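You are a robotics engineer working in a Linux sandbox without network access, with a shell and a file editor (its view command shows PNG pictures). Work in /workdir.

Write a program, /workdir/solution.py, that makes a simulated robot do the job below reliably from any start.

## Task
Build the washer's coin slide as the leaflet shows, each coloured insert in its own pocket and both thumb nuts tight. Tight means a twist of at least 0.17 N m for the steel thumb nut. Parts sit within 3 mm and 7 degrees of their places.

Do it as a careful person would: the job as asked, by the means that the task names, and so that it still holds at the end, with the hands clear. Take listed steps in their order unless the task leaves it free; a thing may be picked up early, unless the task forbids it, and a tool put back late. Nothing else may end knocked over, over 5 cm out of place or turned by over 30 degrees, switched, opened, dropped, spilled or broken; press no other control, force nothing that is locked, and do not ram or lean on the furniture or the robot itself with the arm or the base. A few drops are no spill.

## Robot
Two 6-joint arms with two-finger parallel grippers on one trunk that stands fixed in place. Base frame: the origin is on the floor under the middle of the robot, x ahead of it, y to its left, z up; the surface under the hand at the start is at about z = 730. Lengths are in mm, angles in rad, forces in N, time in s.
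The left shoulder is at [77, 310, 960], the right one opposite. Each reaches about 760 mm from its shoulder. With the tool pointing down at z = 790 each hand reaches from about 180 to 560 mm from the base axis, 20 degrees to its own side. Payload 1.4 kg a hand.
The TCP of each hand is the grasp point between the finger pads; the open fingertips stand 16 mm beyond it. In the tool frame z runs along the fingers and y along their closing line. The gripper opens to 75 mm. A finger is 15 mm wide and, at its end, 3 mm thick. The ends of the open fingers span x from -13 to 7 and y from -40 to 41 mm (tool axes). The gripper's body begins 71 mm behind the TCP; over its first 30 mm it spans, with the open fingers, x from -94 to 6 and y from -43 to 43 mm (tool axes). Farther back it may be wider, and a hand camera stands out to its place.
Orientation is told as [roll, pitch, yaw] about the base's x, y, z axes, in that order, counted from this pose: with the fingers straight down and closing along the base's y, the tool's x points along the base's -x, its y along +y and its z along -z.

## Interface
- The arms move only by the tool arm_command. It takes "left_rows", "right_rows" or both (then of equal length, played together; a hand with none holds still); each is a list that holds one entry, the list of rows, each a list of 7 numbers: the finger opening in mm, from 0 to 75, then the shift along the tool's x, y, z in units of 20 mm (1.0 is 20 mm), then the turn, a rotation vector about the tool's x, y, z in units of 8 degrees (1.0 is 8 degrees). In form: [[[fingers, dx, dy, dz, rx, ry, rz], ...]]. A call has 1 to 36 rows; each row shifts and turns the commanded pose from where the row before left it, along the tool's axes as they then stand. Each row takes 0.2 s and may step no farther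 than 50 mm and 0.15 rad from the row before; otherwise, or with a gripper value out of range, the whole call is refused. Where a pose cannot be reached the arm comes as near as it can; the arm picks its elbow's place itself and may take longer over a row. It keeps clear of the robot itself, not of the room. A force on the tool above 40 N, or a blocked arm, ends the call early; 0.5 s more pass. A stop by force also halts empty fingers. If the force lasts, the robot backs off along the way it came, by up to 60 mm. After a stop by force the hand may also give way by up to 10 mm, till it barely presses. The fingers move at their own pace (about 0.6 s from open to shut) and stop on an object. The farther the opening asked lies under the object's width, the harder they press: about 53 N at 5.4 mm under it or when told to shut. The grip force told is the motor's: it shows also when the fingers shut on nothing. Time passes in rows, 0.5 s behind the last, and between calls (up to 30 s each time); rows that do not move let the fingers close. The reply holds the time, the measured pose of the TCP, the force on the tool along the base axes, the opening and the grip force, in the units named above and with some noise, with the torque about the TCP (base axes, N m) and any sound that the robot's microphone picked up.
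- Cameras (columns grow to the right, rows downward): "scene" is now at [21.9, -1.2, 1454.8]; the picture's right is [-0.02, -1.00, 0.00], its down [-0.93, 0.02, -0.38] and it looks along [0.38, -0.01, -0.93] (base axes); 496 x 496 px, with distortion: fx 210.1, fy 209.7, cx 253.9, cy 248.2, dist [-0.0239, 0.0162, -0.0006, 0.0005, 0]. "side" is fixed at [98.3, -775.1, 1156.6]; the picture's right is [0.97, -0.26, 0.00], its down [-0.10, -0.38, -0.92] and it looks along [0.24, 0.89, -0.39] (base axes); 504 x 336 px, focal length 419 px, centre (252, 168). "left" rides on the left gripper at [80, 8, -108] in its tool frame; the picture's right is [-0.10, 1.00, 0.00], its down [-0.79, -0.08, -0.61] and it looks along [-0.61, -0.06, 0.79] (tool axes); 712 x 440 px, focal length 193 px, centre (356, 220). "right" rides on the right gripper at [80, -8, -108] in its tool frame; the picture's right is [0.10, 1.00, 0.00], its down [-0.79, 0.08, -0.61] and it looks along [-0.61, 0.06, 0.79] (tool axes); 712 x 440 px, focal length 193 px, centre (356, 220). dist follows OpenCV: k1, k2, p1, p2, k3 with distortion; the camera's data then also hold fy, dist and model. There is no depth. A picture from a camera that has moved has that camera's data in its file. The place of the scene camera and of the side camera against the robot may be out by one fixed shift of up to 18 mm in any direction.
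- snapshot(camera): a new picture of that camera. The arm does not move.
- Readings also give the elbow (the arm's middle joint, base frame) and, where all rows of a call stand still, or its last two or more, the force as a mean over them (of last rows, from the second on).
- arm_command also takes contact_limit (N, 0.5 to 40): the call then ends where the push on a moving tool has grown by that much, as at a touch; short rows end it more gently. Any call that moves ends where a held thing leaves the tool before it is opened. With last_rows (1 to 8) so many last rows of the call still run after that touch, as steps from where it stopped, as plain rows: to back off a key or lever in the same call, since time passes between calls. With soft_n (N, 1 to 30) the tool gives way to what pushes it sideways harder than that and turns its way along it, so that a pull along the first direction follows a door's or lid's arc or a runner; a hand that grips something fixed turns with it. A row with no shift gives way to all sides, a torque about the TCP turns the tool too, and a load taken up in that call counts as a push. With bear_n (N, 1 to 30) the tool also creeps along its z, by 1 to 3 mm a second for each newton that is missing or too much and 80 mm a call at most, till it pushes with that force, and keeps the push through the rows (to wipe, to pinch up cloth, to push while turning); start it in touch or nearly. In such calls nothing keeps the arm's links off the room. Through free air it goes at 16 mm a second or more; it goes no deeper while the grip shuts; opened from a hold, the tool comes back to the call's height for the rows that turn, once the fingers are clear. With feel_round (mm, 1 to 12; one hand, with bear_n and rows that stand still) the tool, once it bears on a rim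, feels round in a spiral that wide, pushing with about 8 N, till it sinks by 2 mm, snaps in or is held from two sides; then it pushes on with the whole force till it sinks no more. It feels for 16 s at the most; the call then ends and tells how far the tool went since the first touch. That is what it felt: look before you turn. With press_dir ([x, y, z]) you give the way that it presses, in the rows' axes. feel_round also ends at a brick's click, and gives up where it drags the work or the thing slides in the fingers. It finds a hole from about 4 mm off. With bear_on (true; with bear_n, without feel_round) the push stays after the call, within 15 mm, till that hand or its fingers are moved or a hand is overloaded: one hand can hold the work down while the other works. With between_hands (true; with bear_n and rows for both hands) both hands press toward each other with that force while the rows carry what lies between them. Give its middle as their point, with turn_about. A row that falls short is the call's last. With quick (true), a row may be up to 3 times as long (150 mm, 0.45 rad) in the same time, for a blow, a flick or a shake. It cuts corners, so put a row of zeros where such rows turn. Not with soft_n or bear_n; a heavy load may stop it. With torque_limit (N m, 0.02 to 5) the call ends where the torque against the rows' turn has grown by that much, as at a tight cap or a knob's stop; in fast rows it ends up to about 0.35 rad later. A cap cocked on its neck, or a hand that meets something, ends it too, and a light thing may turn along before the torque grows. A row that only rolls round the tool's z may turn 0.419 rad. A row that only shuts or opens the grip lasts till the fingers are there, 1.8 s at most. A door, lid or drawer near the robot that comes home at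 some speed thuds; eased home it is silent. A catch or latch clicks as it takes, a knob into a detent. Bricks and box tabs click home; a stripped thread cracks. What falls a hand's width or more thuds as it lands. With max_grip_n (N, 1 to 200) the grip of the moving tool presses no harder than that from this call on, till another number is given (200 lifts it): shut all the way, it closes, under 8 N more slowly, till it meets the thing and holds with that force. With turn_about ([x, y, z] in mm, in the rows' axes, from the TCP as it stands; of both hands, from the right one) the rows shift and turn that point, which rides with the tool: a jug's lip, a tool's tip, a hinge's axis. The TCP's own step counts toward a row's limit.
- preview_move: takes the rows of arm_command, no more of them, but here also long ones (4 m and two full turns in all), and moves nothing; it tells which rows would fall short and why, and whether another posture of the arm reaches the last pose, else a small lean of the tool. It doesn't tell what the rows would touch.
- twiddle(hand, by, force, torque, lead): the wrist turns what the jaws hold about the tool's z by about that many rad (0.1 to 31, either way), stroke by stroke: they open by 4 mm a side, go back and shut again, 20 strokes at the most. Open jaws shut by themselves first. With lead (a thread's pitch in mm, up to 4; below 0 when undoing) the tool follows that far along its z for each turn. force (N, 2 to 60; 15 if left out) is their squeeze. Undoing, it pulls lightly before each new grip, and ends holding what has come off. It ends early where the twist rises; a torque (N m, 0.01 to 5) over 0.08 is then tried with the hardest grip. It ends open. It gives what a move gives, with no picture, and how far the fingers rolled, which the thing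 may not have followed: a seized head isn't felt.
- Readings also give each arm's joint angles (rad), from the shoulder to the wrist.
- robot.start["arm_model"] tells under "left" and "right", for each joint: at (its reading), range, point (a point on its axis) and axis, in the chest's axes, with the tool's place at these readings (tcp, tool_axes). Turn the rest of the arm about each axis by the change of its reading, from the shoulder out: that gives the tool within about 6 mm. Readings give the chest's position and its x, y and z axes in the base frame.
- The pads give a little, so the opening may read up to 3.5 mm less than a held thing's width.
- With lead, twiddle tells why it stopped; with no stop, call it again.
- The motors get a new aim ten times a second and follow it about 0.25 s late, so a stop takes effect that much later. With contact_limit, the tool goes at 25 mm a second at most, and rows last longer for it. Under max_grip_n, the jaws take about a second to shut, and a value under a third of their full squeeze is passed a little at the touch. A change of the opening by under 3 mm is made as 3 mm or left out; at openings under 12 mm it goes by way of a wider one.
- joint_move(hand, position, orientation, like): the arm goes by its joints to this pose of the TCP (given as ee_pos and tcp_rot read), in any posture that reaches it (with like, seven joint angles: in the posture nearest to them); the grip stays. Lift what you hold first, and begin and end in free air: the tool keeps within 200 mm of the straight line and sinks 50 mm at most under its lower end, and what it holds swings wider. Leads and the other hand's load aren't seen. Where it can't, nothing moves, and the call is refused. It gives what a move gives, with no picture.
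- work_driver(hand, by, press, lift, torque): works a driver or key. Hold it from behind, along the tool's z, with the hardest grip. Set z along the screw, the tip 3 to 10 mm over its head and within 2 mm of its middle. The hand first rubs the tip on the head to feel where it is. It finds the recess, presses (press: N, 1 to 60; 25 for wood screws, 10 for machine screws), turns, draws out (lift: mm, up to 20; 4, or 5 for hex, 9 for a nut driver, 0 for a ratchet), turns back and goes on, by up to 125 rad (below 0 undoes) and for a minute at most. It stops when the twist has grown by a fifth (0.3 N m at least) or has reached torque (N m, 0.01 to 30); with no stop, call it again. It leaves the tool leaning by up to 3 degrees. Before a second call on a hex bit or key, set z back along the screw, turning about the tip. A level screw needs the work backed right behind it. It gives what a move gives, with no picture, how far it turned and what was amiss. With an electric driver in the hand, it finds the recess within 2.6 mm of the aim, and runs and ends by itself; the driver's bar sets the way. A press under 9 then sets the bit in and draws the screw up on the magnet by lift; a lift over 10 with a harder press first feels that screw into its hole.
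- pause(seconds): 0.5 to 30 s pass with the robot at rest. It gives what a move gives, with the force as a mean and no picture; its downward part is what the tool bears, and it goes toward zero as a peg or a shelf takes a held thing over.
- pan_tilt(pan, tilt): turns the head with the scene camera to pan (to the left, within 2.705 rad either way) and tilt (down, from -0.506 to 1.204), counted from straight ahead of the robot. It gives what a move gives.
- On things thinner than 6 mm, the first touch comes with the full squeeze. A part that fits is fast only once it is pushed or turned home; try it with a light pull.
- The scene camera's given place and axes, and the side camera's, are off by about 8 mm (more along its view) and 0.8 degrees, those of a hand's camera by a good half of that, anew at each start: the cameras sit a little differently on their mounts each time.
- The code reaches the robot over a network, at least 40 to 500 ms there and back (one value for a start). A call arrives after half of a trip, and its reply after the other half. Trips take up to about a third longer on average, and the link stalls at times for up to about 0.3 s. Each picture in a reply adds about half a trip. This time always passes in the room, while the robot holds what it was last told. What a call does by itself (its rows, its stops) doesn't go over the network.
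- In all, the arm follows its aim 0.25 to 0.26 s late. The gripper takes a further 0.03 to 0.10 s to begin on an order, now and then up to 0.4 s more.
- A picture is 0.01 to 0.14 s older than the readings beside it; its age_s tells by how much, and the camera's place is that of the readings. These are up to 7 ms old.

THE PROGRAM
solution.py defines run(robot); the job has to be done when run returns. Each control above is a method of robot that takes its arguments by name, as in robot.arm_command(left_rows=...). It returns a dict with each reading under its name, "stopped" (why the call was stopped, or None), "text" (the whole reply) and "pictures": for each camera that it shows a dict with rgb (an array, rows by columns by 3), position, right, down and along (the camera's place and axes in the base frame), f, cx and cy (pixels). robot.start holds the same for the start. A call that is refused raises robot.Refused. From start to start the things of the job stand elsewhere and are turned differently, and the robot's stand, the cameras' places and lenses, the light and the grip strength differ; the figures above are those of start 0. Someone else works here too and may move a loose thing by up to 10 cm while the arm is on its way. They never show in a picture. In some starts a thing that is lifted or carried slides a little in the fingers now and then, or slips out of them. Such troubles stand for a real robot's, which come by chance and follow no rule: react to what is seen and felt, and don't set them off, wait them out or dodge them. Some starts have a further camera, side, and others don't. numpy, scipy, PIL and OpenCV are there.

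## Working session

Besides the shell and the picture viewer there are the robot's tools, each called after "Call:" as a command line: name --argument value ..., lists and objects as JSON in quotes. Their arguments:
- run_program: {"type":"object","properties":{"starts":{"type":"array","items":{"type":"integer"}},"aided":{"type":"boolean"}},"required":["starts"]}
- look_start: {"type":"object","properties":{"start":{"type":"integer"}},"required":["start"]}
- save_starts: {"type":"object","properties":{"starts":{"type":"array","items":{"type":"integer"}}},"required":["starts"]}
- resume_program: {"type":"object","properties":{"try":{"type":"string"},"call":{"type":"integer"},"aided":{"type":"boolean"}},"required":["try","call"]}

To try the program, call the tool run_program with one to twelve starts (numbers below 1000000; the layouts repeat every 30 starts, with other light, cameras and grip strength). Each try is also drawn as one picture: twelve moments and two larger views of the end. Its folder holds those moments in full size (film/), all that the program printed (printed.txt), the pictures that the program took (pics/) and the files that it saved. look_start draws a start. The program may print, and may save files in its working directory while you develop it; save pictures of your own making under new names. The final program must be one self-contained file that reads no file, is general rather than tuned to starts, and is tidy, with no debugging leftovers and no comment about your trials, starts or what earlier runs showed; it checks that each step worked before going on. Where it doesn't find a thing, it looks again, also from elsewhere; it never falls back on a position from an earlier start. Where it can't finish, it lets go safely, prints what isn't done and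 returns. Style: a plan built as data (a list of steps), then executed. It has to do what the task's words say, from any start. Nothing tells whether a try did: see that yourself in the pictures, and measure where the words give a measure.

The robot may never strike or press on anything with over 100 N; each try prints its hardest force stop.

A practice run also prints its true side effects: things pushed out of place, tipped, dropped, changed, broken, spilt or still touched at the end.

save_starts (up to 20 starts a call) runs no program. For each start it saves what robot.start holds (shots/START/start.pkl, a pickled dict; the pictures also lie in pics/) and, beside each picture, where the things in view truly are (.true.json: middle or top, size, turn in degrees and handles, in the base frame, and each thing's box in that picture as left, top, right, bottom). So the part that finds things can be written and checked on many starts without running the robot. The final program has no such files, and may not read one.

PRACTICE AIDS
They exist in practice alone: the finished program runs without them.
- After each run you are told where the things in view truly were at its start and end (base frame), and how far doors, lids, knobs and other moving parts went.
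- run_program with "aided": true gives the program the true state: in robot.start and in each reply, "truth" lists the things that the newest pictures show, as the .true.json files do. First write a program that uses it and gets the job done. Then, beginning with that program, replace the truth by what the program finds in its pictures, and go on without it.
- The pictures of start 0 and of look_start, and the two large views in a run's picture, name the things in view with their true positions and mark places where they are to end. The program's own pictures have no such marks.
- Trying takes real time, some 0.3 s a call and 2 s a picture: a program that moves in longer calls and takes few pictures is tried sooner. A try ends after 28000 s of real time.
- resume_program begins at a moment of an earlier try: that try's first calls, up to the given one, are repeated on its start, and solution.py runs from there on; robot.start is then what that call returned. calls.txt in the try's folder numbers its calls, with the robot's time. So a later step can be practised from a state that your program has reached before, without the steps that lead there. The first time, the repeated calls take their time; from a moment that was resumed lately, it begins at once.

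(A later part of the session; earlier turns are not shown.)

View /workdir/v/a.png

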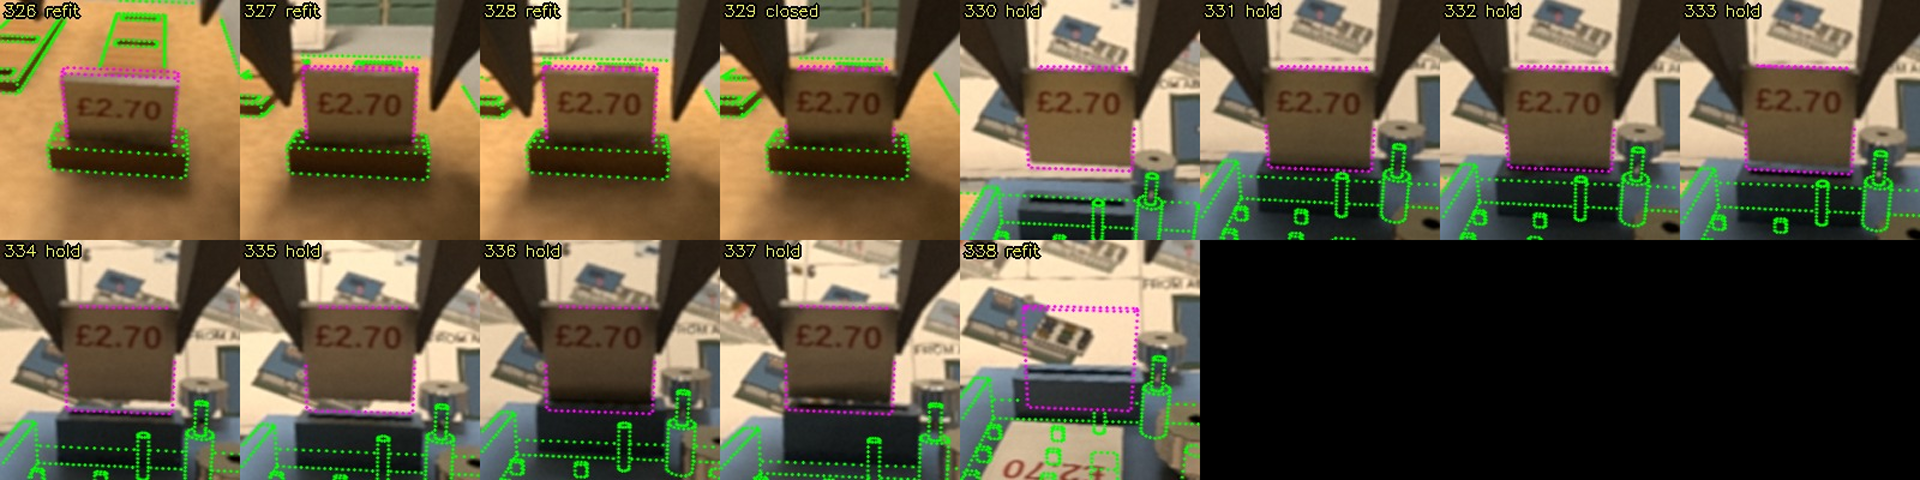

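```bash
cd /workdir && cat src/g_find.py
```

```text
# ---------------------------------------------------------------- finding parts

LEANS = raised(np.vstack([[0, 0]] + [circle(0, 0, angle, 16) for angle in (0.07, 0.15, 0.26, 0.42)]), 0)


def locate_leaflet(pictures):
    """Pose of the leaflet, whose paper is brighter than what lies around it, on all four sides."""
    corners, following = LEAFLET_OUTLINE, np.roll(LEAFLET_OUTLINE, -1, 0)
    border = np.linspace(corners, following, 14)[1:-1]
    inward = unit(np.roll(following, -1, 0) - following)

    def contrast(places, gap):
        pairs = np.array([border + gap * inward, border - gap * inward])
        points = twisted(pairs.reshape(-1, 3), places @ LEVEL, np.zeros(3)).reshape((-1,) + pairs.shape)
        total, count, off_board = 0, 30, ~inside(points[:, 1], BOARD, -8)
        for picture in pictures:
            pixels = picture.project(points)
            light, seen = np.log(pick(picture.rgb, pixels).min(-1) + 10.0), picture.shows(pixels).all(1)
            total += (np.clip(light[:, 0] - light[:, 1], -0.3, 0.3) * seen * off_board).sum(1)
            count += seen.sum(1)
        return np.log(np.maximum(total / count, -0.05) + 0.1).sum(1)

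    def refined(place):
        for gap in (8, 3):
            step, score = climb(lambda v: contrast(place + v, gap), np.array([1.2, 1.2, 0.006]) * gap, 6, 80)
            place = place + step
        return score, place

    grids = (np.array(list(product(range(116, 290, 12), range(-200, 201, 14), [yaw]))) for yaw in np.arange(-7, 8) * 0.06)
    best = np.array([grid[contrast(grid, 12).argmax()] for grid in grids])
    place = max(map(refined, best[np.argsort(-contrast(best, 12))[:5]]), key=lambda x: x[0])[1]
    return pose([*place[:2], 0], rz(place[2]))


def best_pictures(pictures, point, terrain, count):
    """The pictures that show a point best, from different sides."""
    lines = [sight_lines(p.pose[None], point[None], p, terrain, 110) for p in pictures]
    directions, sharpness = np.array([d[0, 0] for d, _ in lines]), np.array([s[0, 0] for _, s in lines]) ** 0.6
    chosen = []
    while len(chosen) < count and sharpness.max(initial=0) > 0:
        k = sharpness.argmax()
        chosen.append(pictures[k])
        sharpness = sharpness * np.minimum(np.linalg.norm(directions - directions[k], axis=1) / 0.6, 1)
    return chosen


def clearances(kind, T, heights):
    points = apply(T, kind.points)
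    return points[:, 2] - heights[cells(points)]


def offset_from(part, T):
    """The distance and the angle by which a part lies off a pose."""
    kind = part.kind
    turns = (inv(part.T) @ T @ kind.symmetries)[:, :3, :3]
    cosines = turns[:, 2, 2] if kind.is_round else (np.trace(turns, axis1=1, axis2=2) - 1) / 2
    return np.linalg.norm(part.middle() - apply(T, kind.middle)), math.acos(np.clip(cosines.max(), -1, 1))


def is_at(part, T):
    distance, angle = offset_from(part, T)
    return distance < 2.8 and angle < 6.5 * DEG


def apart(part, T):
    distance, angle = offset_from(part, T)
    return distance + 0.8 * part.kind.radius * angle


def levelled(kind, T):
    """The nearest pose in which the part could lie on a level surface."""
    up = T[2, :3]
    if kind.is_round:
        out = unit([up[0] + 1e-9, up[1], 0])
        options = [UP, -UP] + [rest[2, 2] * UP + math.hypot(*rest[2, :2]) * out for rest, _ in kind.rests]
    else:
        options = np.vstack([np.eye(3), -np.eye(3)])
    nearest = T[:3, :3] @ max(options, key=lambda v: v @ up)
    axis = np.cross(nearest, UP)
    return nudged(T, np.r_[0, 0, 0, unit(axis) * math.asin(np.linalg.norm(axis))], apply(T, kind.middle))


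def off_edges(picture, bodies):
    """A mask of the picture that leaves out the bodies' edges."""
    mask = np.ones_like(picture.free)
    for shape, T in bodies:
        rows = shape.seen_from(apply(inv(T), picture.pose[:3, 3]))
        ends = apply(T, rows[:, None, :3] + rows[:, None, 3:6] * rows[:, None, 6:7] * [[-0.6], [0.6]])
        ends = ends[((ends - picture.pose[:3, 3]) @ picture.pose[:3, 2]).min(1) > 20]
        cv2.polylines(mask, list(np.round(picture.project(ends)).astype(np.int32)), False, 0, 3)
    return mask


class Closeup:
    """What several pictures show around one place; poses of a kind of part are tried against them.

    seats: the poses in which such a part sits when it is built in."""

    def __init__(self, kind, pictures, point, reach, others, terrain, seats, colour_weight=0.5):
        self.kind, self.point, self.reach, self.heights = kind, point, reach, terrain.supports
        self.cuts = [picture.around(point, 0.8 * kind.radius + reach) for picture in pictures]
        self.others, self.colour_weight = others, colour_weight
        self.seats = [T for T in seats if np.linalg.norm((apply(T, kind.middle) - point)[:2]) < reach]
        self.grains = {}

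    def outlines(self, T):
        outlines = (Outline(cut, self.kind.shape, T, self.others) for cut in self.cuts)
        return [outline for outline in outlines if len(outline.rows) > 3]

    def scorer(self, T, blur, outlines):
        """A function that tells how well the edges fit under twists of the pose T; blur is in mm."""
        terms, pivot, total = [], apply(T, self.kind.middle), 1e-6
        for outline in outlines:
            cut = outline.picture
            if (cut, blur) not in self.grains:
                self.grains[cut, blur] = np.clip(cut.grain(max(blur * cut.scale, 0.8)), -1, 1)
            points, expected = outline.template(T)
            step = len(points) // 90 + 1
            terms.append((cut, points[::step], step * expected[::step].astype(np.float32).ravel()))
            total += np.linalg.norm(expected, axis=1).sum() / max(outline.share, 0.5) ** 0.5

        def score(twists):
            return sum((pick(self.grains[cut, blur], cut.project(twisted(points, twists, pivot)))
                       .reshape(len(twists), -1) @ expected for cut, points, expected in terms),
                       np.zeros(len(twists))) / total

        return score

    def tint(self, T, outlines):
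        middle = apply(T, self.kind.middle)
        return np.median([np.median(o.picture.tints(o.picture.project(0.6 * apply(T, o.rows[:, :3]) + 0.4 * middle)), 0)
                          for o in outlines], 0)

    def sweep(self, rest, headings):
        """The best places and headings for a part that lies in one way, level or leaning on what is under it."""
        kind, step = self.kind, max(2.4, self.kind.radius / 12)
        side = np.arange(-self.reach, self.reach + 0.1, step)
        shifts = np.array([[x, y, 0] for x, y in product(side, side) if math.hypot(x, y) < 1.15 * self.reach])
        found = []
        for heading in np.linspace(0, headings, int(headings * kind.radius / (2.6 * step)) + 1, endpoint=False):
            T = pose(self.point, rz(heading) @ rest) @ pose(-kind.middle)
            points = apply(T, kind.points)
            low = points[points[:, 2] < points[:, 2].min() + 3]
            low = low[::len(low) // 60 + 1]
            ground = self.heights[cells(low + shifts[:, None])] - low[:, 2]
            rises = (ground[:, None] - np.cross(LEANS[:, None], low - self.point)[..., 2]).max(2)
            level, sunk = (np.c_[shifts[:, :2], rise, 0 * shifts] for rise in (rises[:, 0], ground.mean(1)))
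            leaning = np.c_[shifts[:, :2], rises.min(1), LEANS[rises.argmin(1)]]
            twists = np.vstack([level] + [x[x[:, 2] < level[:, 2] - 2] for x in (sunk, leaning)])
            T[2, 3] += twists[:, 2].mean()
            twists[:, 2] -= twists[:, 2].mean()
            scores = self.scorer(T, 0.8 * step, self.outlines(T))(twists)
            found.append((scores.max(), nudged(T, twists[scores.argmax()], apply(T, kind.middle))))
        return sorted(found, key=lambda x: -x[0])

    def home_in(self, T, spread):
        """Improves a pose that may be off by about spread mm."""
        while spread > 1.2:
            scale = np.r_[spread, spread, 0.7 * spread, [1.2 * spread / self.kind.radius] * 3]
            score = self.scorer(T, round(0.7 * spread, 1), self.outlines(T))
            step = climb(lambda v: score(v) - 0.003 * ((v / scale) ** 2).sum(1), scale, 7, 100)[0]
            T, spread = nudged(T, step, apply(T, self.kind.middle)), spread / 2.2
        return T

    def align(self, T, doubt, widest=1.7, start=None):
        """Fits the edges; T is the expected pose and doubt its covariance."""
        pivot, prior, found = apply(T, self.kind.middle), np.linalg.inv(doubt), T if start is None else start
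        for k, spread in enumerate(spreads(widest)):
            if k % 3 == 0:
                outlines = self.outlines(found)
            if not outlines:
                return Part(self.kind, T, doubt)
            H, b, _ = edge_equations([(outline, found) for outline in outlines], pivot, spread)
            found = nudged(found, np.linalg.solve(H + prior, b - prior @ twist_between(found, T, pivot)), pivot)
        part = Part(self.kind, found, np.linalg.inv(H + prior))
        part.edge_fit, part.tint = self.scorer(found, 0.5, outlines)(np.zeros((1, 6)))[0], self.tint(found, outlines)
        part.fit = part.edge_fit * self.kind.likeness(part.tint) ** self.colour_weight
        return part

    def track(self, T, doubt, wide):
        """Fits a part that should be at T, unless it fits clearly better somewhere within a wider doubt."""
        near, root, pivot, start = self.align(T, doubt), np.linalg.cholesky(wide), apply(T, self.kind.middle), T
        for share in (1.0, 0.4):
            score = self.scorer(start, share * max(2.0, self.kind.radius / 25), self.outlines(start))
            step = climb(lambda v: score(v @ root.T) - 0.005 * (v * v).sum(1), np.full(6, share), 8, 120)[0]
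            start = nudged(start, root @ step, pivot)
        far = max((self.align(T, wide, start=x) for x in (T, start)), key=lambda p: p.fit - 0.015 * apart(p, T))
        note("  track", near.fit, far.fit, twist_between(far.T, T, pivot))
        return far if far.fit > 1.2 * near.fit + 0.04 + 0.015 * min(apart(far, T), 8) else near

    def own_edge_fit(self, T):
        """How well those edges fit that would not show without the part: an empty pocket has much the same rim."""
        outlines = self.outlines(T)
        for outline in outlines:
            pixels = outline.picture.project(apply(T, outline.rows[:, :3]))
            outline.rows = outline.rows[pick(off_edges(outline.picture, self.others), pixels, cv2.INTER_NEAREST) > 0]
        outlines = [outline for outline in outlines if len(outline.rows)]
        count = sum(len(outline.rows) for outline in outlines)
        return max(self.scorer(T, 0.5, outlines)(np.zeros((1, 6)))[0], 0) * count / (count + 8)

    def buried(self, T):
        points = apply(T, 0.7 * self.kind.points + 0.3 * self.kind.middle)
        return np.any([shape.holds(apply(inv(place), points), 0) for shape, place in self.others], 0).mean() > 0.65

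    def rest(self, T):
        """Fits the pose of a part that lies on something, level if the pictures agree."""
        kind = self.kind
        free = self.align(T, np.diag(np.r_[[2.0] * 3, [2.5 / kind.radius] * 3] ** 2))
        if any(offset_from(free, seat)[0] < 3 for seat in self.seats):
            free.fit *= min(1, 1.4 * self.own_edge_fit(free.T) / max(free.edge_fit, 0.01))
            return free
        if self.buried(free.T):
            return Part(kind, T, free.doubt)
        level = levelled(kind, free.T)
        gaps = clearances(kind, level, self.heights)
        level[2, 3] -= gaps[gaps > -4.5].min(initial=20)
        if apart(free, level) < 5:
            flat = self.align(level, np.diag(np.r_[2, 2, 0.1, np.array([0.1, 0.1, 2.5]) / kind.radius] ** 2))
            if flat.fit > 0.9 * free.fit:
                return flat
        gaps = clearances(kind, free.T, self.heights)
        free.fit *= 0.95 * np.mean(gaps > -2.5) ** 2 / (1 + (max(gaps.min() - 2, 0) / 3) ** 2)
        return free

    def shading_fits(self, options):
        """How well the shading of a part's faces agrees with each of a few poses, against the best of them."""
        misfits = []
        for cut in (outline.picture for outline in self.outlines(options[0].T) if outline.share > 0.4):
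            single, band = copy.copy(self), np.zeros_like(cut.free)
            single.cuts = [cut]
            poses = [single.align(option.T, doubts(np.eye(3), [1] * 3, [0.005] * 3), 3.3).T for option in options]
            for T, outline in ((T, outline) for T in poses for outline in single.outlines(T)):
                for pixel in cut.project(apply(T, outline.rows[:, :3])).round().astype(int).tolist():
                    cv2.circle(band, pixel, int(1 + 1.5 * cut.scale), 1, -1)
            misfits.append([shading_misfit(cut, self.kind.shape, T, band * cut.free > 0) for T in poses])
        misfits = np.mean(misfits or [[0]], 0)
        return np.exp(2.5 * (misfits.min() - misfits))

    def either_way(self, part):
        """The turn of a part that fits best, with its lead over the next; on the board, most parts stand upright."""
        options = [part] + [self.rest(part.T @ turn) for turn in self.kind.lookalikes]
        merits = np.array([p.fit * (1.6 if p.T[2, 2] > 0.85 and p.middle()[2] > 6 else 1) for p in options])
        if self.kind in INSERTS and part.fit > 0.15:
            merits *= self.shading_fits(options)
        best = options[merits.argmax()]
        best.lead = merits.max() / np.delete(merits, merits.argmax()).max(initial=0.01)
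        return best

    def search(self):
        """The likeliest pose of a part here."""
        found = sorted((x for rest in self.kind.rests for x in self.sweep(*rest)[:2]), key=lambda x: -x[0])
        spread = max(2.4, self.kind.radius / 12)
        parts = [self.rest(self.home_in(T, spread)) for score, T in found[:3] if score >= 0.85 * found[0][0]]
        parts += [self.rest(seat) for seat in self.seats]
        return max(parts, key=lambda part: part.fit, default=Part(self.kind, HOME))


def loose_edges(picture, bodies, printed):
    """How densely the picture shows edges that neither the known bodies nor the printed sheets account for."""
    unexplained = off_edges(picture, bodies)
    for outline in printed:
        fill(unexplained, picture, apply(inv(picture.pose), outline), 3)
    strength = np.linalg.norm(picture.grain(0.4), axis=2)
    picture.thin_edges = None
    return cv2.GaussianBlur(unexplained * np.clip(4 * strength - 1.8, 0, 1), (0, 0), 4)


class Clues:
    """Colours and loose edges that the pictures show just over the surfaces of a region."""

    STEP = 4.0

    def __init__(self, pictures, bounds, bodies, printed, terrain):
        axes = [np.arange(*bounds[k:k + 2], self.STEP) for k in (0, 2)]
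        self.pictures, self.size = pictures, (len(axes[0]), len(axes[1]))
        self.points = raised(np.array(list(product(*axes))), 0)
        self.points[:, 2] = terrain.heights[cells(self.points)] + 7
        self.tints = np.array([p.tints(p.project(self.points)) for p in pictures])
        self.edges = np.sqrt([pick(loose_edges(p, bodies, printed), p.project(self.points)) for p in pictures])

    def places(self, kind, terrain):
        """Where a part of a kind may lie, the likeliest place first."""
        weights = np.array([sight_lines(p.pose[None], self.points, p, terrain)[1][0] for p in self.pictures]) ** 0.6
        vacant = self.points[:, 2] > terrain.heights[cells(self.points)]
        weights *= vacant * (self.points[:, 2] < 80) / (weights.sum(0) + 0.1)
        colour, edges = (cv2.GaussianBlur((weights * x).sum(0).reshape(self.size), (0, 0), kind.radius / 3.5 / self.STEP)
                         for x in (kind.likeness(self.tints), self.edges))
        promise = colour ** (1 + (kind.radius > 50)) * edges ** 2
        peaks = np.flatnonzero((promise >= cv2.dilate(promise, np.ones((5, 5), np.uint8))) & (promise > 0))
        return self.points[peaks[np.argsort(-promise.ravel()[peaks])]]
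```

```bash
cd /workdir && cat src/d_vision.py
```

```text
# ---------------------------------------------------------------- pictures

class Picture:
    """A picture with the pose of its camera: as told by the robot, and as worked out in the work frame."""

    numbers = itertools.count()

    def __init__(self, data):
        self.number = next(self.numbers)
        self.rgb = np.ascontiguousarray(data["rgb"])
        self.focal = np.array([data["f"], data.get("fy", data["f"])], float)
        self.centre = np.array([data["cx"], data["cy"]]) - 0.5
        self.distortion = data.get("dist")
        u, _, v = np.linalg.svd(np.column_stack([data["right"], data["down"], data["along"]]))
        self.told = pose(data["position"], u @ v)
        self.pose = self.told
        self.free = np.ones(self.rgb.shape[:2], np.uint8)
        self.thin_edges, self.wood = None, np.zeros(3)

    def pixels(self, local):
        """Where points given in the camera's own axes show."""
        flat = local[..., :2] / np.maximum(local[..., 2:], 1.0)
        if self.distortion is not None:
            r2 = np.minimum((flat * flat).sum(-1, keepdims=True), 3.0)
            flat = flat * (1 + self.distortion[0] * r2 + self.distortion[1] * r2 * r2)
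        return flat * self.focal + self.centre

    def project(self, points):
        return self.pixels((points - self.pose[:3, 3]) @ self.pose[:3, :3])

    def shows(self, pixels):
        return pick(self.free, pixels, cv2.INTER_NEAREST) > 0

    def around(self, point, radius):
        """The cut-out that shows a ball about the point, with its scale there in pixels per mm."""
        cut = copy.copy(self)
        corners = self.project(point + radius * np.array(list(product((-1, 1), repeat=3))))
        size = np.array(self.rgb.shape[1::-1])
        low = np.clip(corners.min(0) - 6, 0, size - 12).astype(int)
        high = np.clip(corners.max(0) + 6, low + 12, size).astype(int)
        cut.rgb, cut.free = (np.ascontiguousarray(a[low[1]:high[1], low[0]:high[0]]) for a in (self.rgb, self.free))
        cut.centre, cut.thin_edges = self.centre - low, None
        cut.scale = self.focal[0] / max((point - self.pose[:3, 3]) @ self.pose[:3, 2], 60)
        return cut

    def tints(self, pixels):
        """Redness, blueness and brightness at the pixels, against the board's wood."""
        r, g, b = np.moveaxis(np.log(pick(self.rgb, pixels).astype(np.float32) + 10), -1, 0)
        return np.stack([r - g, b - g, g], -1) - self.wood

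    def grain(self, blur):
        """Twice the direction across the picture's edges, as two channels, smeared over blur pixels."""
        if self.thin_edges is None:
            image = cv2.GaussianBlur(np.sqrt(255 * self.rgb.astype(np.float32) + 2000), (0, 0), 0.7)
            gx, gy = (cv2.Sobel(image, -1, dx, 1 - dx, scale=0.125) for dx in (1, 0))
            doubled = np.dstack([(gx * gx - gy * gy).sum(2), 2 * (gx * gy).sum(2)])
            size, angle = cv2.cartToPolar(doubled[..., 0].copy(), doubled[..., 1].copy())
            rows, columns = np.indices(size.shape, np.float32)
            dx, dy = np.cos(angle / 2), np.sin(angle / 2)
            ridge = np.all([size >= cv2.remap(size, columns + s * dx, rows + s * dy, cv2.INTER_LINEAR)
                            for s in (-1, 1)], 0)
            self.thin_edges = (doubled * (ridge * self.free / (size + 25))[..., None]).astype(np.float16)
        return cv2.GaussianBlur(self.thin_edges.astype(np.float32), (0, 0), blur) * (2.5 * blur)

    def mask(self, bodies, margin):
        """Rules out the parts of the picture that bodies, posed in the camera's axes, fill."""
        self.free = np.zeros_like(self.free)
        self.free[margin:-margin, margin:-margin] = 1
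        for shape, T in bodies:
            for _, corners, _, _ in shape.solids:
                fill(self.free, self, apply(T, corners), margin)


def fill(image, picture, corners, margin, nearest=8.0):
    """Blanks what a convex solid covers; its corners are in the camera's axes."""
    ahead, behind = corners[corners[:, 2] >= nearest], corners[corners[:, 2] < nearest]
    if len(ahead):
        cuts = [a + (b - a) * (a[2] - nearest) / (a[2] - b[2]) for a in ahead for b in behind]
        outline = cv2.convexHull(np.round(picture.pixels(np.vstack([ahead] + cuts))).astype(np.int32))
        cv2.fillConvexPoly(image, outline, 0)
        cv2.polylines(image, [outline], True, 0, 2 * margin + 1)


def pick(image, pixels, interpolation=cv2.INTER_LINEAR):
    """The image's values at pixels (..., 2); zero outside it."""
    flat = np.asarray(pixels, np.float32).reshape(-1, 2)
    padded = np.zeros((len(flat) // 256 + 1, 256, 2), np.float32)
    padded.reshape(-1, 2)[:len(flat)] = flat
    values = np.concatenate([cv2.remap(image, padded[i:i + 16384], None, interpolation)
                             for i in range(0, len(padded), 16384)])
    return values.reshape((-1,) + image.shape[2:])[:len(flat)].reshape(np.shape(pixels)[:-1] + image.shape[2:])


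class Outline:
    """The bits of a body's edges that one picture shows."""

    def __init__(self, picture, shape, T, others=(), reach=np.inf):
        eye = picture.pose[:3, 3]
        rows = shape.seen_from(apply(inv(T), eye))
        points = apply(T, rows[:, :3])
        keep = picture.shows(picture.project(points)) & (np.linalg.norm(points - eye, axis=1) < reach)
        for other, place in others:
            back = inv(place)
            keep[keep] = ~other.hides(apply(back, points[keep]), apply(back, eye), 0.7)
        self.picture, self.rows, self.share = picture, rows[keep], keep.mean()

    def template(self, T):
        """The bits of edge as points, with the grain that each should lie on, weighted by its length."""
        points = apply(T, self.rows[:, :3])
        along = (self.picture.project(points + 0.1 * self.rows[:, 3:6] @ T[:3, :3].T) - self.picture.project(points)) * 10
        x, y = unit(along).T
        return points, np.c_[y * y - x * x, -2 * x * y] * np.linalg.norm(along, axis=1, keepdims=True) * self.rows[:, 6:7]

    def measure(self, T, pivot, spread):
        """Looks for the edges near where they should be.

        Gives the pixels that each bit moves per unit of a twist of the body, how far off it is, its weight,
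        and the length of edge that it stands for."""
        picture, camera = self.picture, self.picture.pose
        points = apply(T, self.rows[:, :3])
        local = (points - camera[:3, 3]) @ camera[:3, :3]
        pixels = picture.pixels(local)
        along = (picture.pixels(local + 0.1 * self.rows[:, 3:6] @ T[:3, :3].T @ camera[:3, :3]) - pixels) * 10
        extent = np.minimum(1.0, np.linalg.norm(along, axis=1) * self.rows[:, 6] / 2.5) * self.rows[:, 7]
        along = unit(along)
        normal = np.c_[-along[:, 1], along[:, 0]]
        offset, strength = nearest_edge(picture.rgb, pixels, normal, along, spread)
        depth = np.maximum(local[:, 2:], 1.0)
        slope = np.c_[normal, -(normal * local[:, :2]).sum(1, keepdims=True) / depth] * picture.focal[0] / depth
        slope = slope @ camera[:3, :3].T
        weight = extent * np.minimum(strength / 20, 1) / (1 + (offset / (1.5 * spread)) ** 2) ** 2
        return np.c_[slope, np.cross(points - pivot, slope)], offset, weight, extent


def nearest_edge(rgb, pixels, normal, along, spread):
    """Offset along the normal, and strength, of the likeliest step in colour near each pixel."""
    reach = math.ceil(max(2.5, 2.5 * spread))
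    offsets = np.arange(-reach - 1, reach + 1.1, 0.5)
    line = pixels[:, None] + offsets[:, None] * normal[:, None]
    profile = sum(pick(rgb, line + s * along[:, None], cv2.INTER_CUBIC).astype(np.float32) for s in (-0.9, 0, 0.9))
    step = np.linalg.norm(profile[:, 2:] - profile[:, :-2], axis=2) / 3
    middle, offsets = step[:, 1:-1], offsets[2:-2]
    peak = (middle > step[:, 2:]) & (middle >= step[:, :-2]) & (middle > 5)
    score = peak * np.sqrt(middle) * np.exp(-0.5 * (offsets / (1.3 * spread)) ** 2)
    rows, best = np.arange(len(pixels)), score.argmax(1)
    a, b, c = step[rows, best], step[rows, best + 1], step[rows, best + 2]
    found = score[rows, best] > 0
    return found * (offsets[best] + 0.25 * (a - c) / np.minimum(a - 2 * b + c, -1e-6)), found * b


EDGE_NOISE = 0.9


def edge_equations(sightings, pivot, spread):
    """Normal equations of a twist that all the (outline, pose) pairs share, and the share of edge that fits."""
    J, offset, weight, extent = (np.concatenate(x) for x in
                                 zip(*(outline.measure(T, pivot, spread) for outline, T in sightings)))
    weighted = J.T * weight / max(EDGE_NOISE, spread) ** 2 / (1 + weight.sum() / len(sightings) / 150)
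    return weighted @ J, weighted @ offset, (weight.sum() + 5) / (extent.sum() + 14)


def spreads(widest):
    """Search widths in pixels, narrowing from the widest."""
    return [s for s in (8, 6, 4.5, 3.3, 2.4, 1.7, 1.2) if s <= widest] + [0.9, 0.6, 0.6]


def align_camera(picture, bodies, others, expected, doubt):
    """Moves the picture's camera so that the bodies' edges fit; doubt is the covariance of its expected pose."""
    pivot, prior = picture.pose[:3, 3].copy(), np.linalg.inv(doubt)
    for k, spread in enumerate(spreads(np.clip(2 * pixel_doubt(picture, doubt), 1.7, 3.3))):
        if k == 0 or (k % 3 == 0 and spread > 1):
            sightings = [(Outline(picture, shape, T, others + [b for b in bodies if b[1] is not T], 480), T)
                         for shape, T in bodies]
        H, b, fit = edge_equations(sightings, pivot, spread)
        step = np.linalg.solve(H + prior, -b - prior @ twist_between(picture.pose, expected, pivot))
        picture.pose = nudged(picture.pose, step, pivot)
    return H, -b - H @ step, fit


def smoothed(image, blur):
    return cv2.GaussianBlur(image, (0, 0), blur).reshape(image.shape)


def repainted(picture, shape, T):
    """The picture as it would be with the faces of a convex shape in even colours, and the share of background."""
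    image, faces = picture.rgb.astype(np.float32), np.zeros(4 * np.array(picture.free.shape), np.uint8)
    for k, (plane, outline) in enumerate(shape.faces(), 1):
        if plane @ inv(T) @ picture.pose[:, 3] > 0:
            cv2.fillConvexPoly(faces, np.int32(64 * picture.project(apply(T, outline)) + 24), k, shift=4)
    shares = [smoothed(cv2.resize(np.float32(faces == k), None, None, 0.25, 0.25, cv2.INTER_AREA), 0.5)[..., None]
              for k in np.unique(faces)]
    return sum(s * smoothed(image * s ** 4, 2.5) / (smoothed(s ** 4, 2.5) + 1e-9) for s in shares), shares[0]


def shading_misfit(picture, shape, T, band):
    """How much a band of the picture differs from the repainted one, beyond a slight shift, turn, growth or blur."""
    painted, background = repainted(picture, shape, T)
    rest, painted = smoothed(picture.rgb - painted, 0.7)[band].ravel(), smoothed(painted, 0.7)
    (gy, gx), (out_y, out_x) = (np.gradient(a, axis=(0, 1)) for a in (painted, smoothed(background, 1.5)))
    y, x = np.indices(band.shape)[..., None]
    excuses = gx, gy, x * gx + y * gy, x * gy - y * gx, out_x * gx + out_y * gy, painted - smoothed(painted, 1)
    excuses = np.stack([a[band].ravel() for a in excuses], 1)
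    rest = rest - excuses @ np.linalg.lstsq(excuses, rest, rcond=None)[0]
    return math.log(1 + np.log1p((rest.reshape(-1, 3) ** 2).sum(1) / 15 ** 2).sum())


RANDOM = np.random.default_rng(0)


def climb(score, spread, rounds=14, count=300):
    """Random search for the vector that scores best, from zero, first within about the given spread."""
    mean, root = np.zeros(len(spread)), np.diag(spread)
    for _ in range(rounds):
        tried = mean + RANDOM.standard_normal((count, len(spread))) @ root.T
        scores = score(tried)
        elite = tried[np.argsort(-scores)[:count // 8]]
        root = np.linalg.cholesky(0.75 * np.cov(elite.T) + 0.25 * root @ root.T)
        mean = elite.mean(0)
    return mean, scores.max()


def twisted(points, twists, pivot):
    """The points under each of the twists."""
    turns = Rotation.from_rotvec(twists[:, 3:]).as_matrix().astype(np.float32)
    return (points - pivot).astype(np.float32) @ turns.swapaxes(1, 2) + (pivot + twists[:, None, :3]).astype(np.float32)


# ---------------------------------------------------------------- finding the board

def inside(points, bounds, margin=0.0):
    x, y = points[..., 0], points[..., 1]
    return (x > bounds[0] + margin) & (x < bounds[1] - margin) & (y > bounds[2] + margin) & (y < bounds[3] - margin)


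def board_pattern():
    """Points on the table, the board and the housing, with how warm and how green each should look."""
    coarse = np.array(list(product(np.arange(-251, 160, 17.0), np.arange(-436, 390, 17.0), [0.0])))
    fine = np.array(list(product(np.arange(-75, 76, 10.0), np.arange(-152, 125, 10.0), [7.9])))
    points = np.vstack([coarse[~inside(coarse, PLINTH, -15)], fine])
    board, plinth, steel = inside(points, BOARD), inside(points, PLINTH), inside(points, HOUSING)
    points[:, 2] = np.select([steel, plinth, board], [FLOOR_Z, 7.9, 0], TABLE_Z)
    return points, np.c_[board & ~plinth, plinth & ~steel].astype(np.float32)


def match_board(picture, twists):
    """How well the colours of the board's pattern, under each twist of the work frame, agree with the picture."""
    if not hasattr(picture, "hues"):
        r, g, b = np.log(cv2.GaussianBlur(picture.rgb.astype(np.float32), (0, 0), 1.5) + 12).transpose(2, 0, 1)
        picture.hues = np.dstack([r - b, np.maximum(g - r - np.median(g - r), 0), picture.free.astype(np.float32)])
    points, expected = board_pattern()
    seen = pick(picture.hues, picture.project(twisted(points, twists, np.zeros(3))))
    weight = seen[..., 2:] / (seen[..., 2:].sum(1, keepdims=True) + 1e-6)
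    a, b = (x - (weight * x).sum(1, keepdims=True) for x in (seen[..., :2], expected))
    agreement = (weight * a * b).sum(1) / np.sqrt((weight * a * a).sum(1) * (weight * b * b).sum(1) + 1e-9)
    return agreement @ [0.7, 0.3] * np.minimum(seen[..., 2].mean(1) * 5, 1)


def locate_board(picture):
    """Pose of the work frame in the base frame, from the head's picture, and how well it agrees."""
    picture.pose = pose([-480, 0, -BOARD_HEIGHT]) @ picture.told
    grid = np.array(list(product(range(-200, 201, 25), range(-350, 351, 25), [0], [0], [0], (-0.2, 0, 0.2))), float)
    best = grid[np.concatenate([match_board(picture, part) for part in np.array_split(grid, 6)]).argmax()]
    step, agreement = climb(lambda v: match_board(picture, best + v @ LEVEL), [15, 15, 0.08], 8, 120)
    return pose([480, 0, BOARD_HEIGHT]) @ nudged(np.eye(4), best + step @ LEVEL, np.zeros(3)), agreement


def pixel_doubt(picture, doubt):
    return picture.focal[0] * math.sqrt(np.trace(doubt[:3, :3]) / 220 ** 2 + np.trace(doubt[3:, 3:])) / 1.6


def rough_camera_pose(picture, doubt):
    """Brings a hand camera's pose near enough for the edges to be fitted."""
    start, root, found = picture.pose, np.linalg.cholesky(doubt), np.zeros(6)
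    lever = np.eye(6)
    lever[:3, 3:] = np.cross(np.eye(3), -start[:3, 3]).T
    to_twist, width = -(lever @ root).T, pixel_doubt(picture, doubt)
    for blur in (b for b in (9.0, 4.5, 2.2) if b < width):
        points, expected = Outline(picture, FIXTURE, np.eye(4), reach=480).template(np.eye(4))
        keep = slice(None, None, len(points) // 400 + 1)
        points, expected, grain, now = points[keep], expected[keep], picture.grain(blur), found
        expected = (expected / (np.linalg.norm(expected, axis=1).sum() + 1e-9)).astype(np.float32).ravel()

        def score(v):
            seen = np.clip(pick(grain, picture.project(twisted(points, v @ to_twist, np.zeros(3)))), -1, 1)
            hues = match_board(picture, v @ to_twist) if blur > 8 else 0
            return seen.reshape(len(v), -1) @ expected + hues - 0.004 * ((now + v) ** 2).sum(1)

        step = climb(score, np.full(6, min(1.0, 3 * blur / width)), 12, 240)[0]
        found = found + step
        picture.pose = inv(nudged(np.eye(4), step @ to_twist, np.zeros(3))) @ picture.pose


def locate_fingers(pictures, mount, opening):
    """Where the camera truly sits on the gripper, from the still outline of the fingers in several pictures."""
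    blend = copy.copy(pictures[0])
    grey = np.mean([p.rgb.mean(2) for p in pictures], 0)
    blend.rgb = np.repeat(np.sqrt(255 * grey).astype(np.uint8)[..., None], 3, 2)
    blend.pose, blend.free = mount, np.ones_like(blend.free)
    outline = Outline(blend, gripper_shape(opening), np.eye(4))
    outline.rows = gripper_shape(opening).edges
    points, pivot = outline.rows[:, :3], mount[:3, 3]
    along = unit(blend.project(points + outline.rows[:, 3:6]) - blend.project(points))
    outward = np.c_[along[:, 1], -along[:, 0]] * -np.sign(points[:, 1:2])
    tips = np.where(points[:, 2] > 11, 3.0, 1.0)
    spread, found = np.r_[5.5, 4.5, 6.5, [0.008] * 3], np.zeros(6)
    for blur, share in ((3.0, 1.0), (1.0, 0.3)):
        image = cv2.GaussianBlur(np.log(grey + 5).astype(np.float32), (0, 0), blur)

        def score(v):
            pixels = blend.project(twisted(points, -found - v, pivot))
            contrast = pick(image, pixels + blur * outward) - pick(image, pixels - blur * outward)
            return contrast @ tips / tips.sum() - 0.002 * (((found + v) / spread) ** 2).sum(1)

        found = found + climb(score, share * spread)[0]
    blend.pose, prior = nudged(mount, found, pivot), np.diag(spread ** -2)
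    for width in spreads(1.2):
        H, b, fit = edge_equations([(outline, np.eye(4))], pivot, width)
        step = np.linalg.solve(H + prior, -b - prior @ twist_between(blend.pose, mount, pivot))
        blend.pose = nudged(blend.pose, step, pivot)
    return twist_between(blend.pose, mount, pivot), H, fit
```

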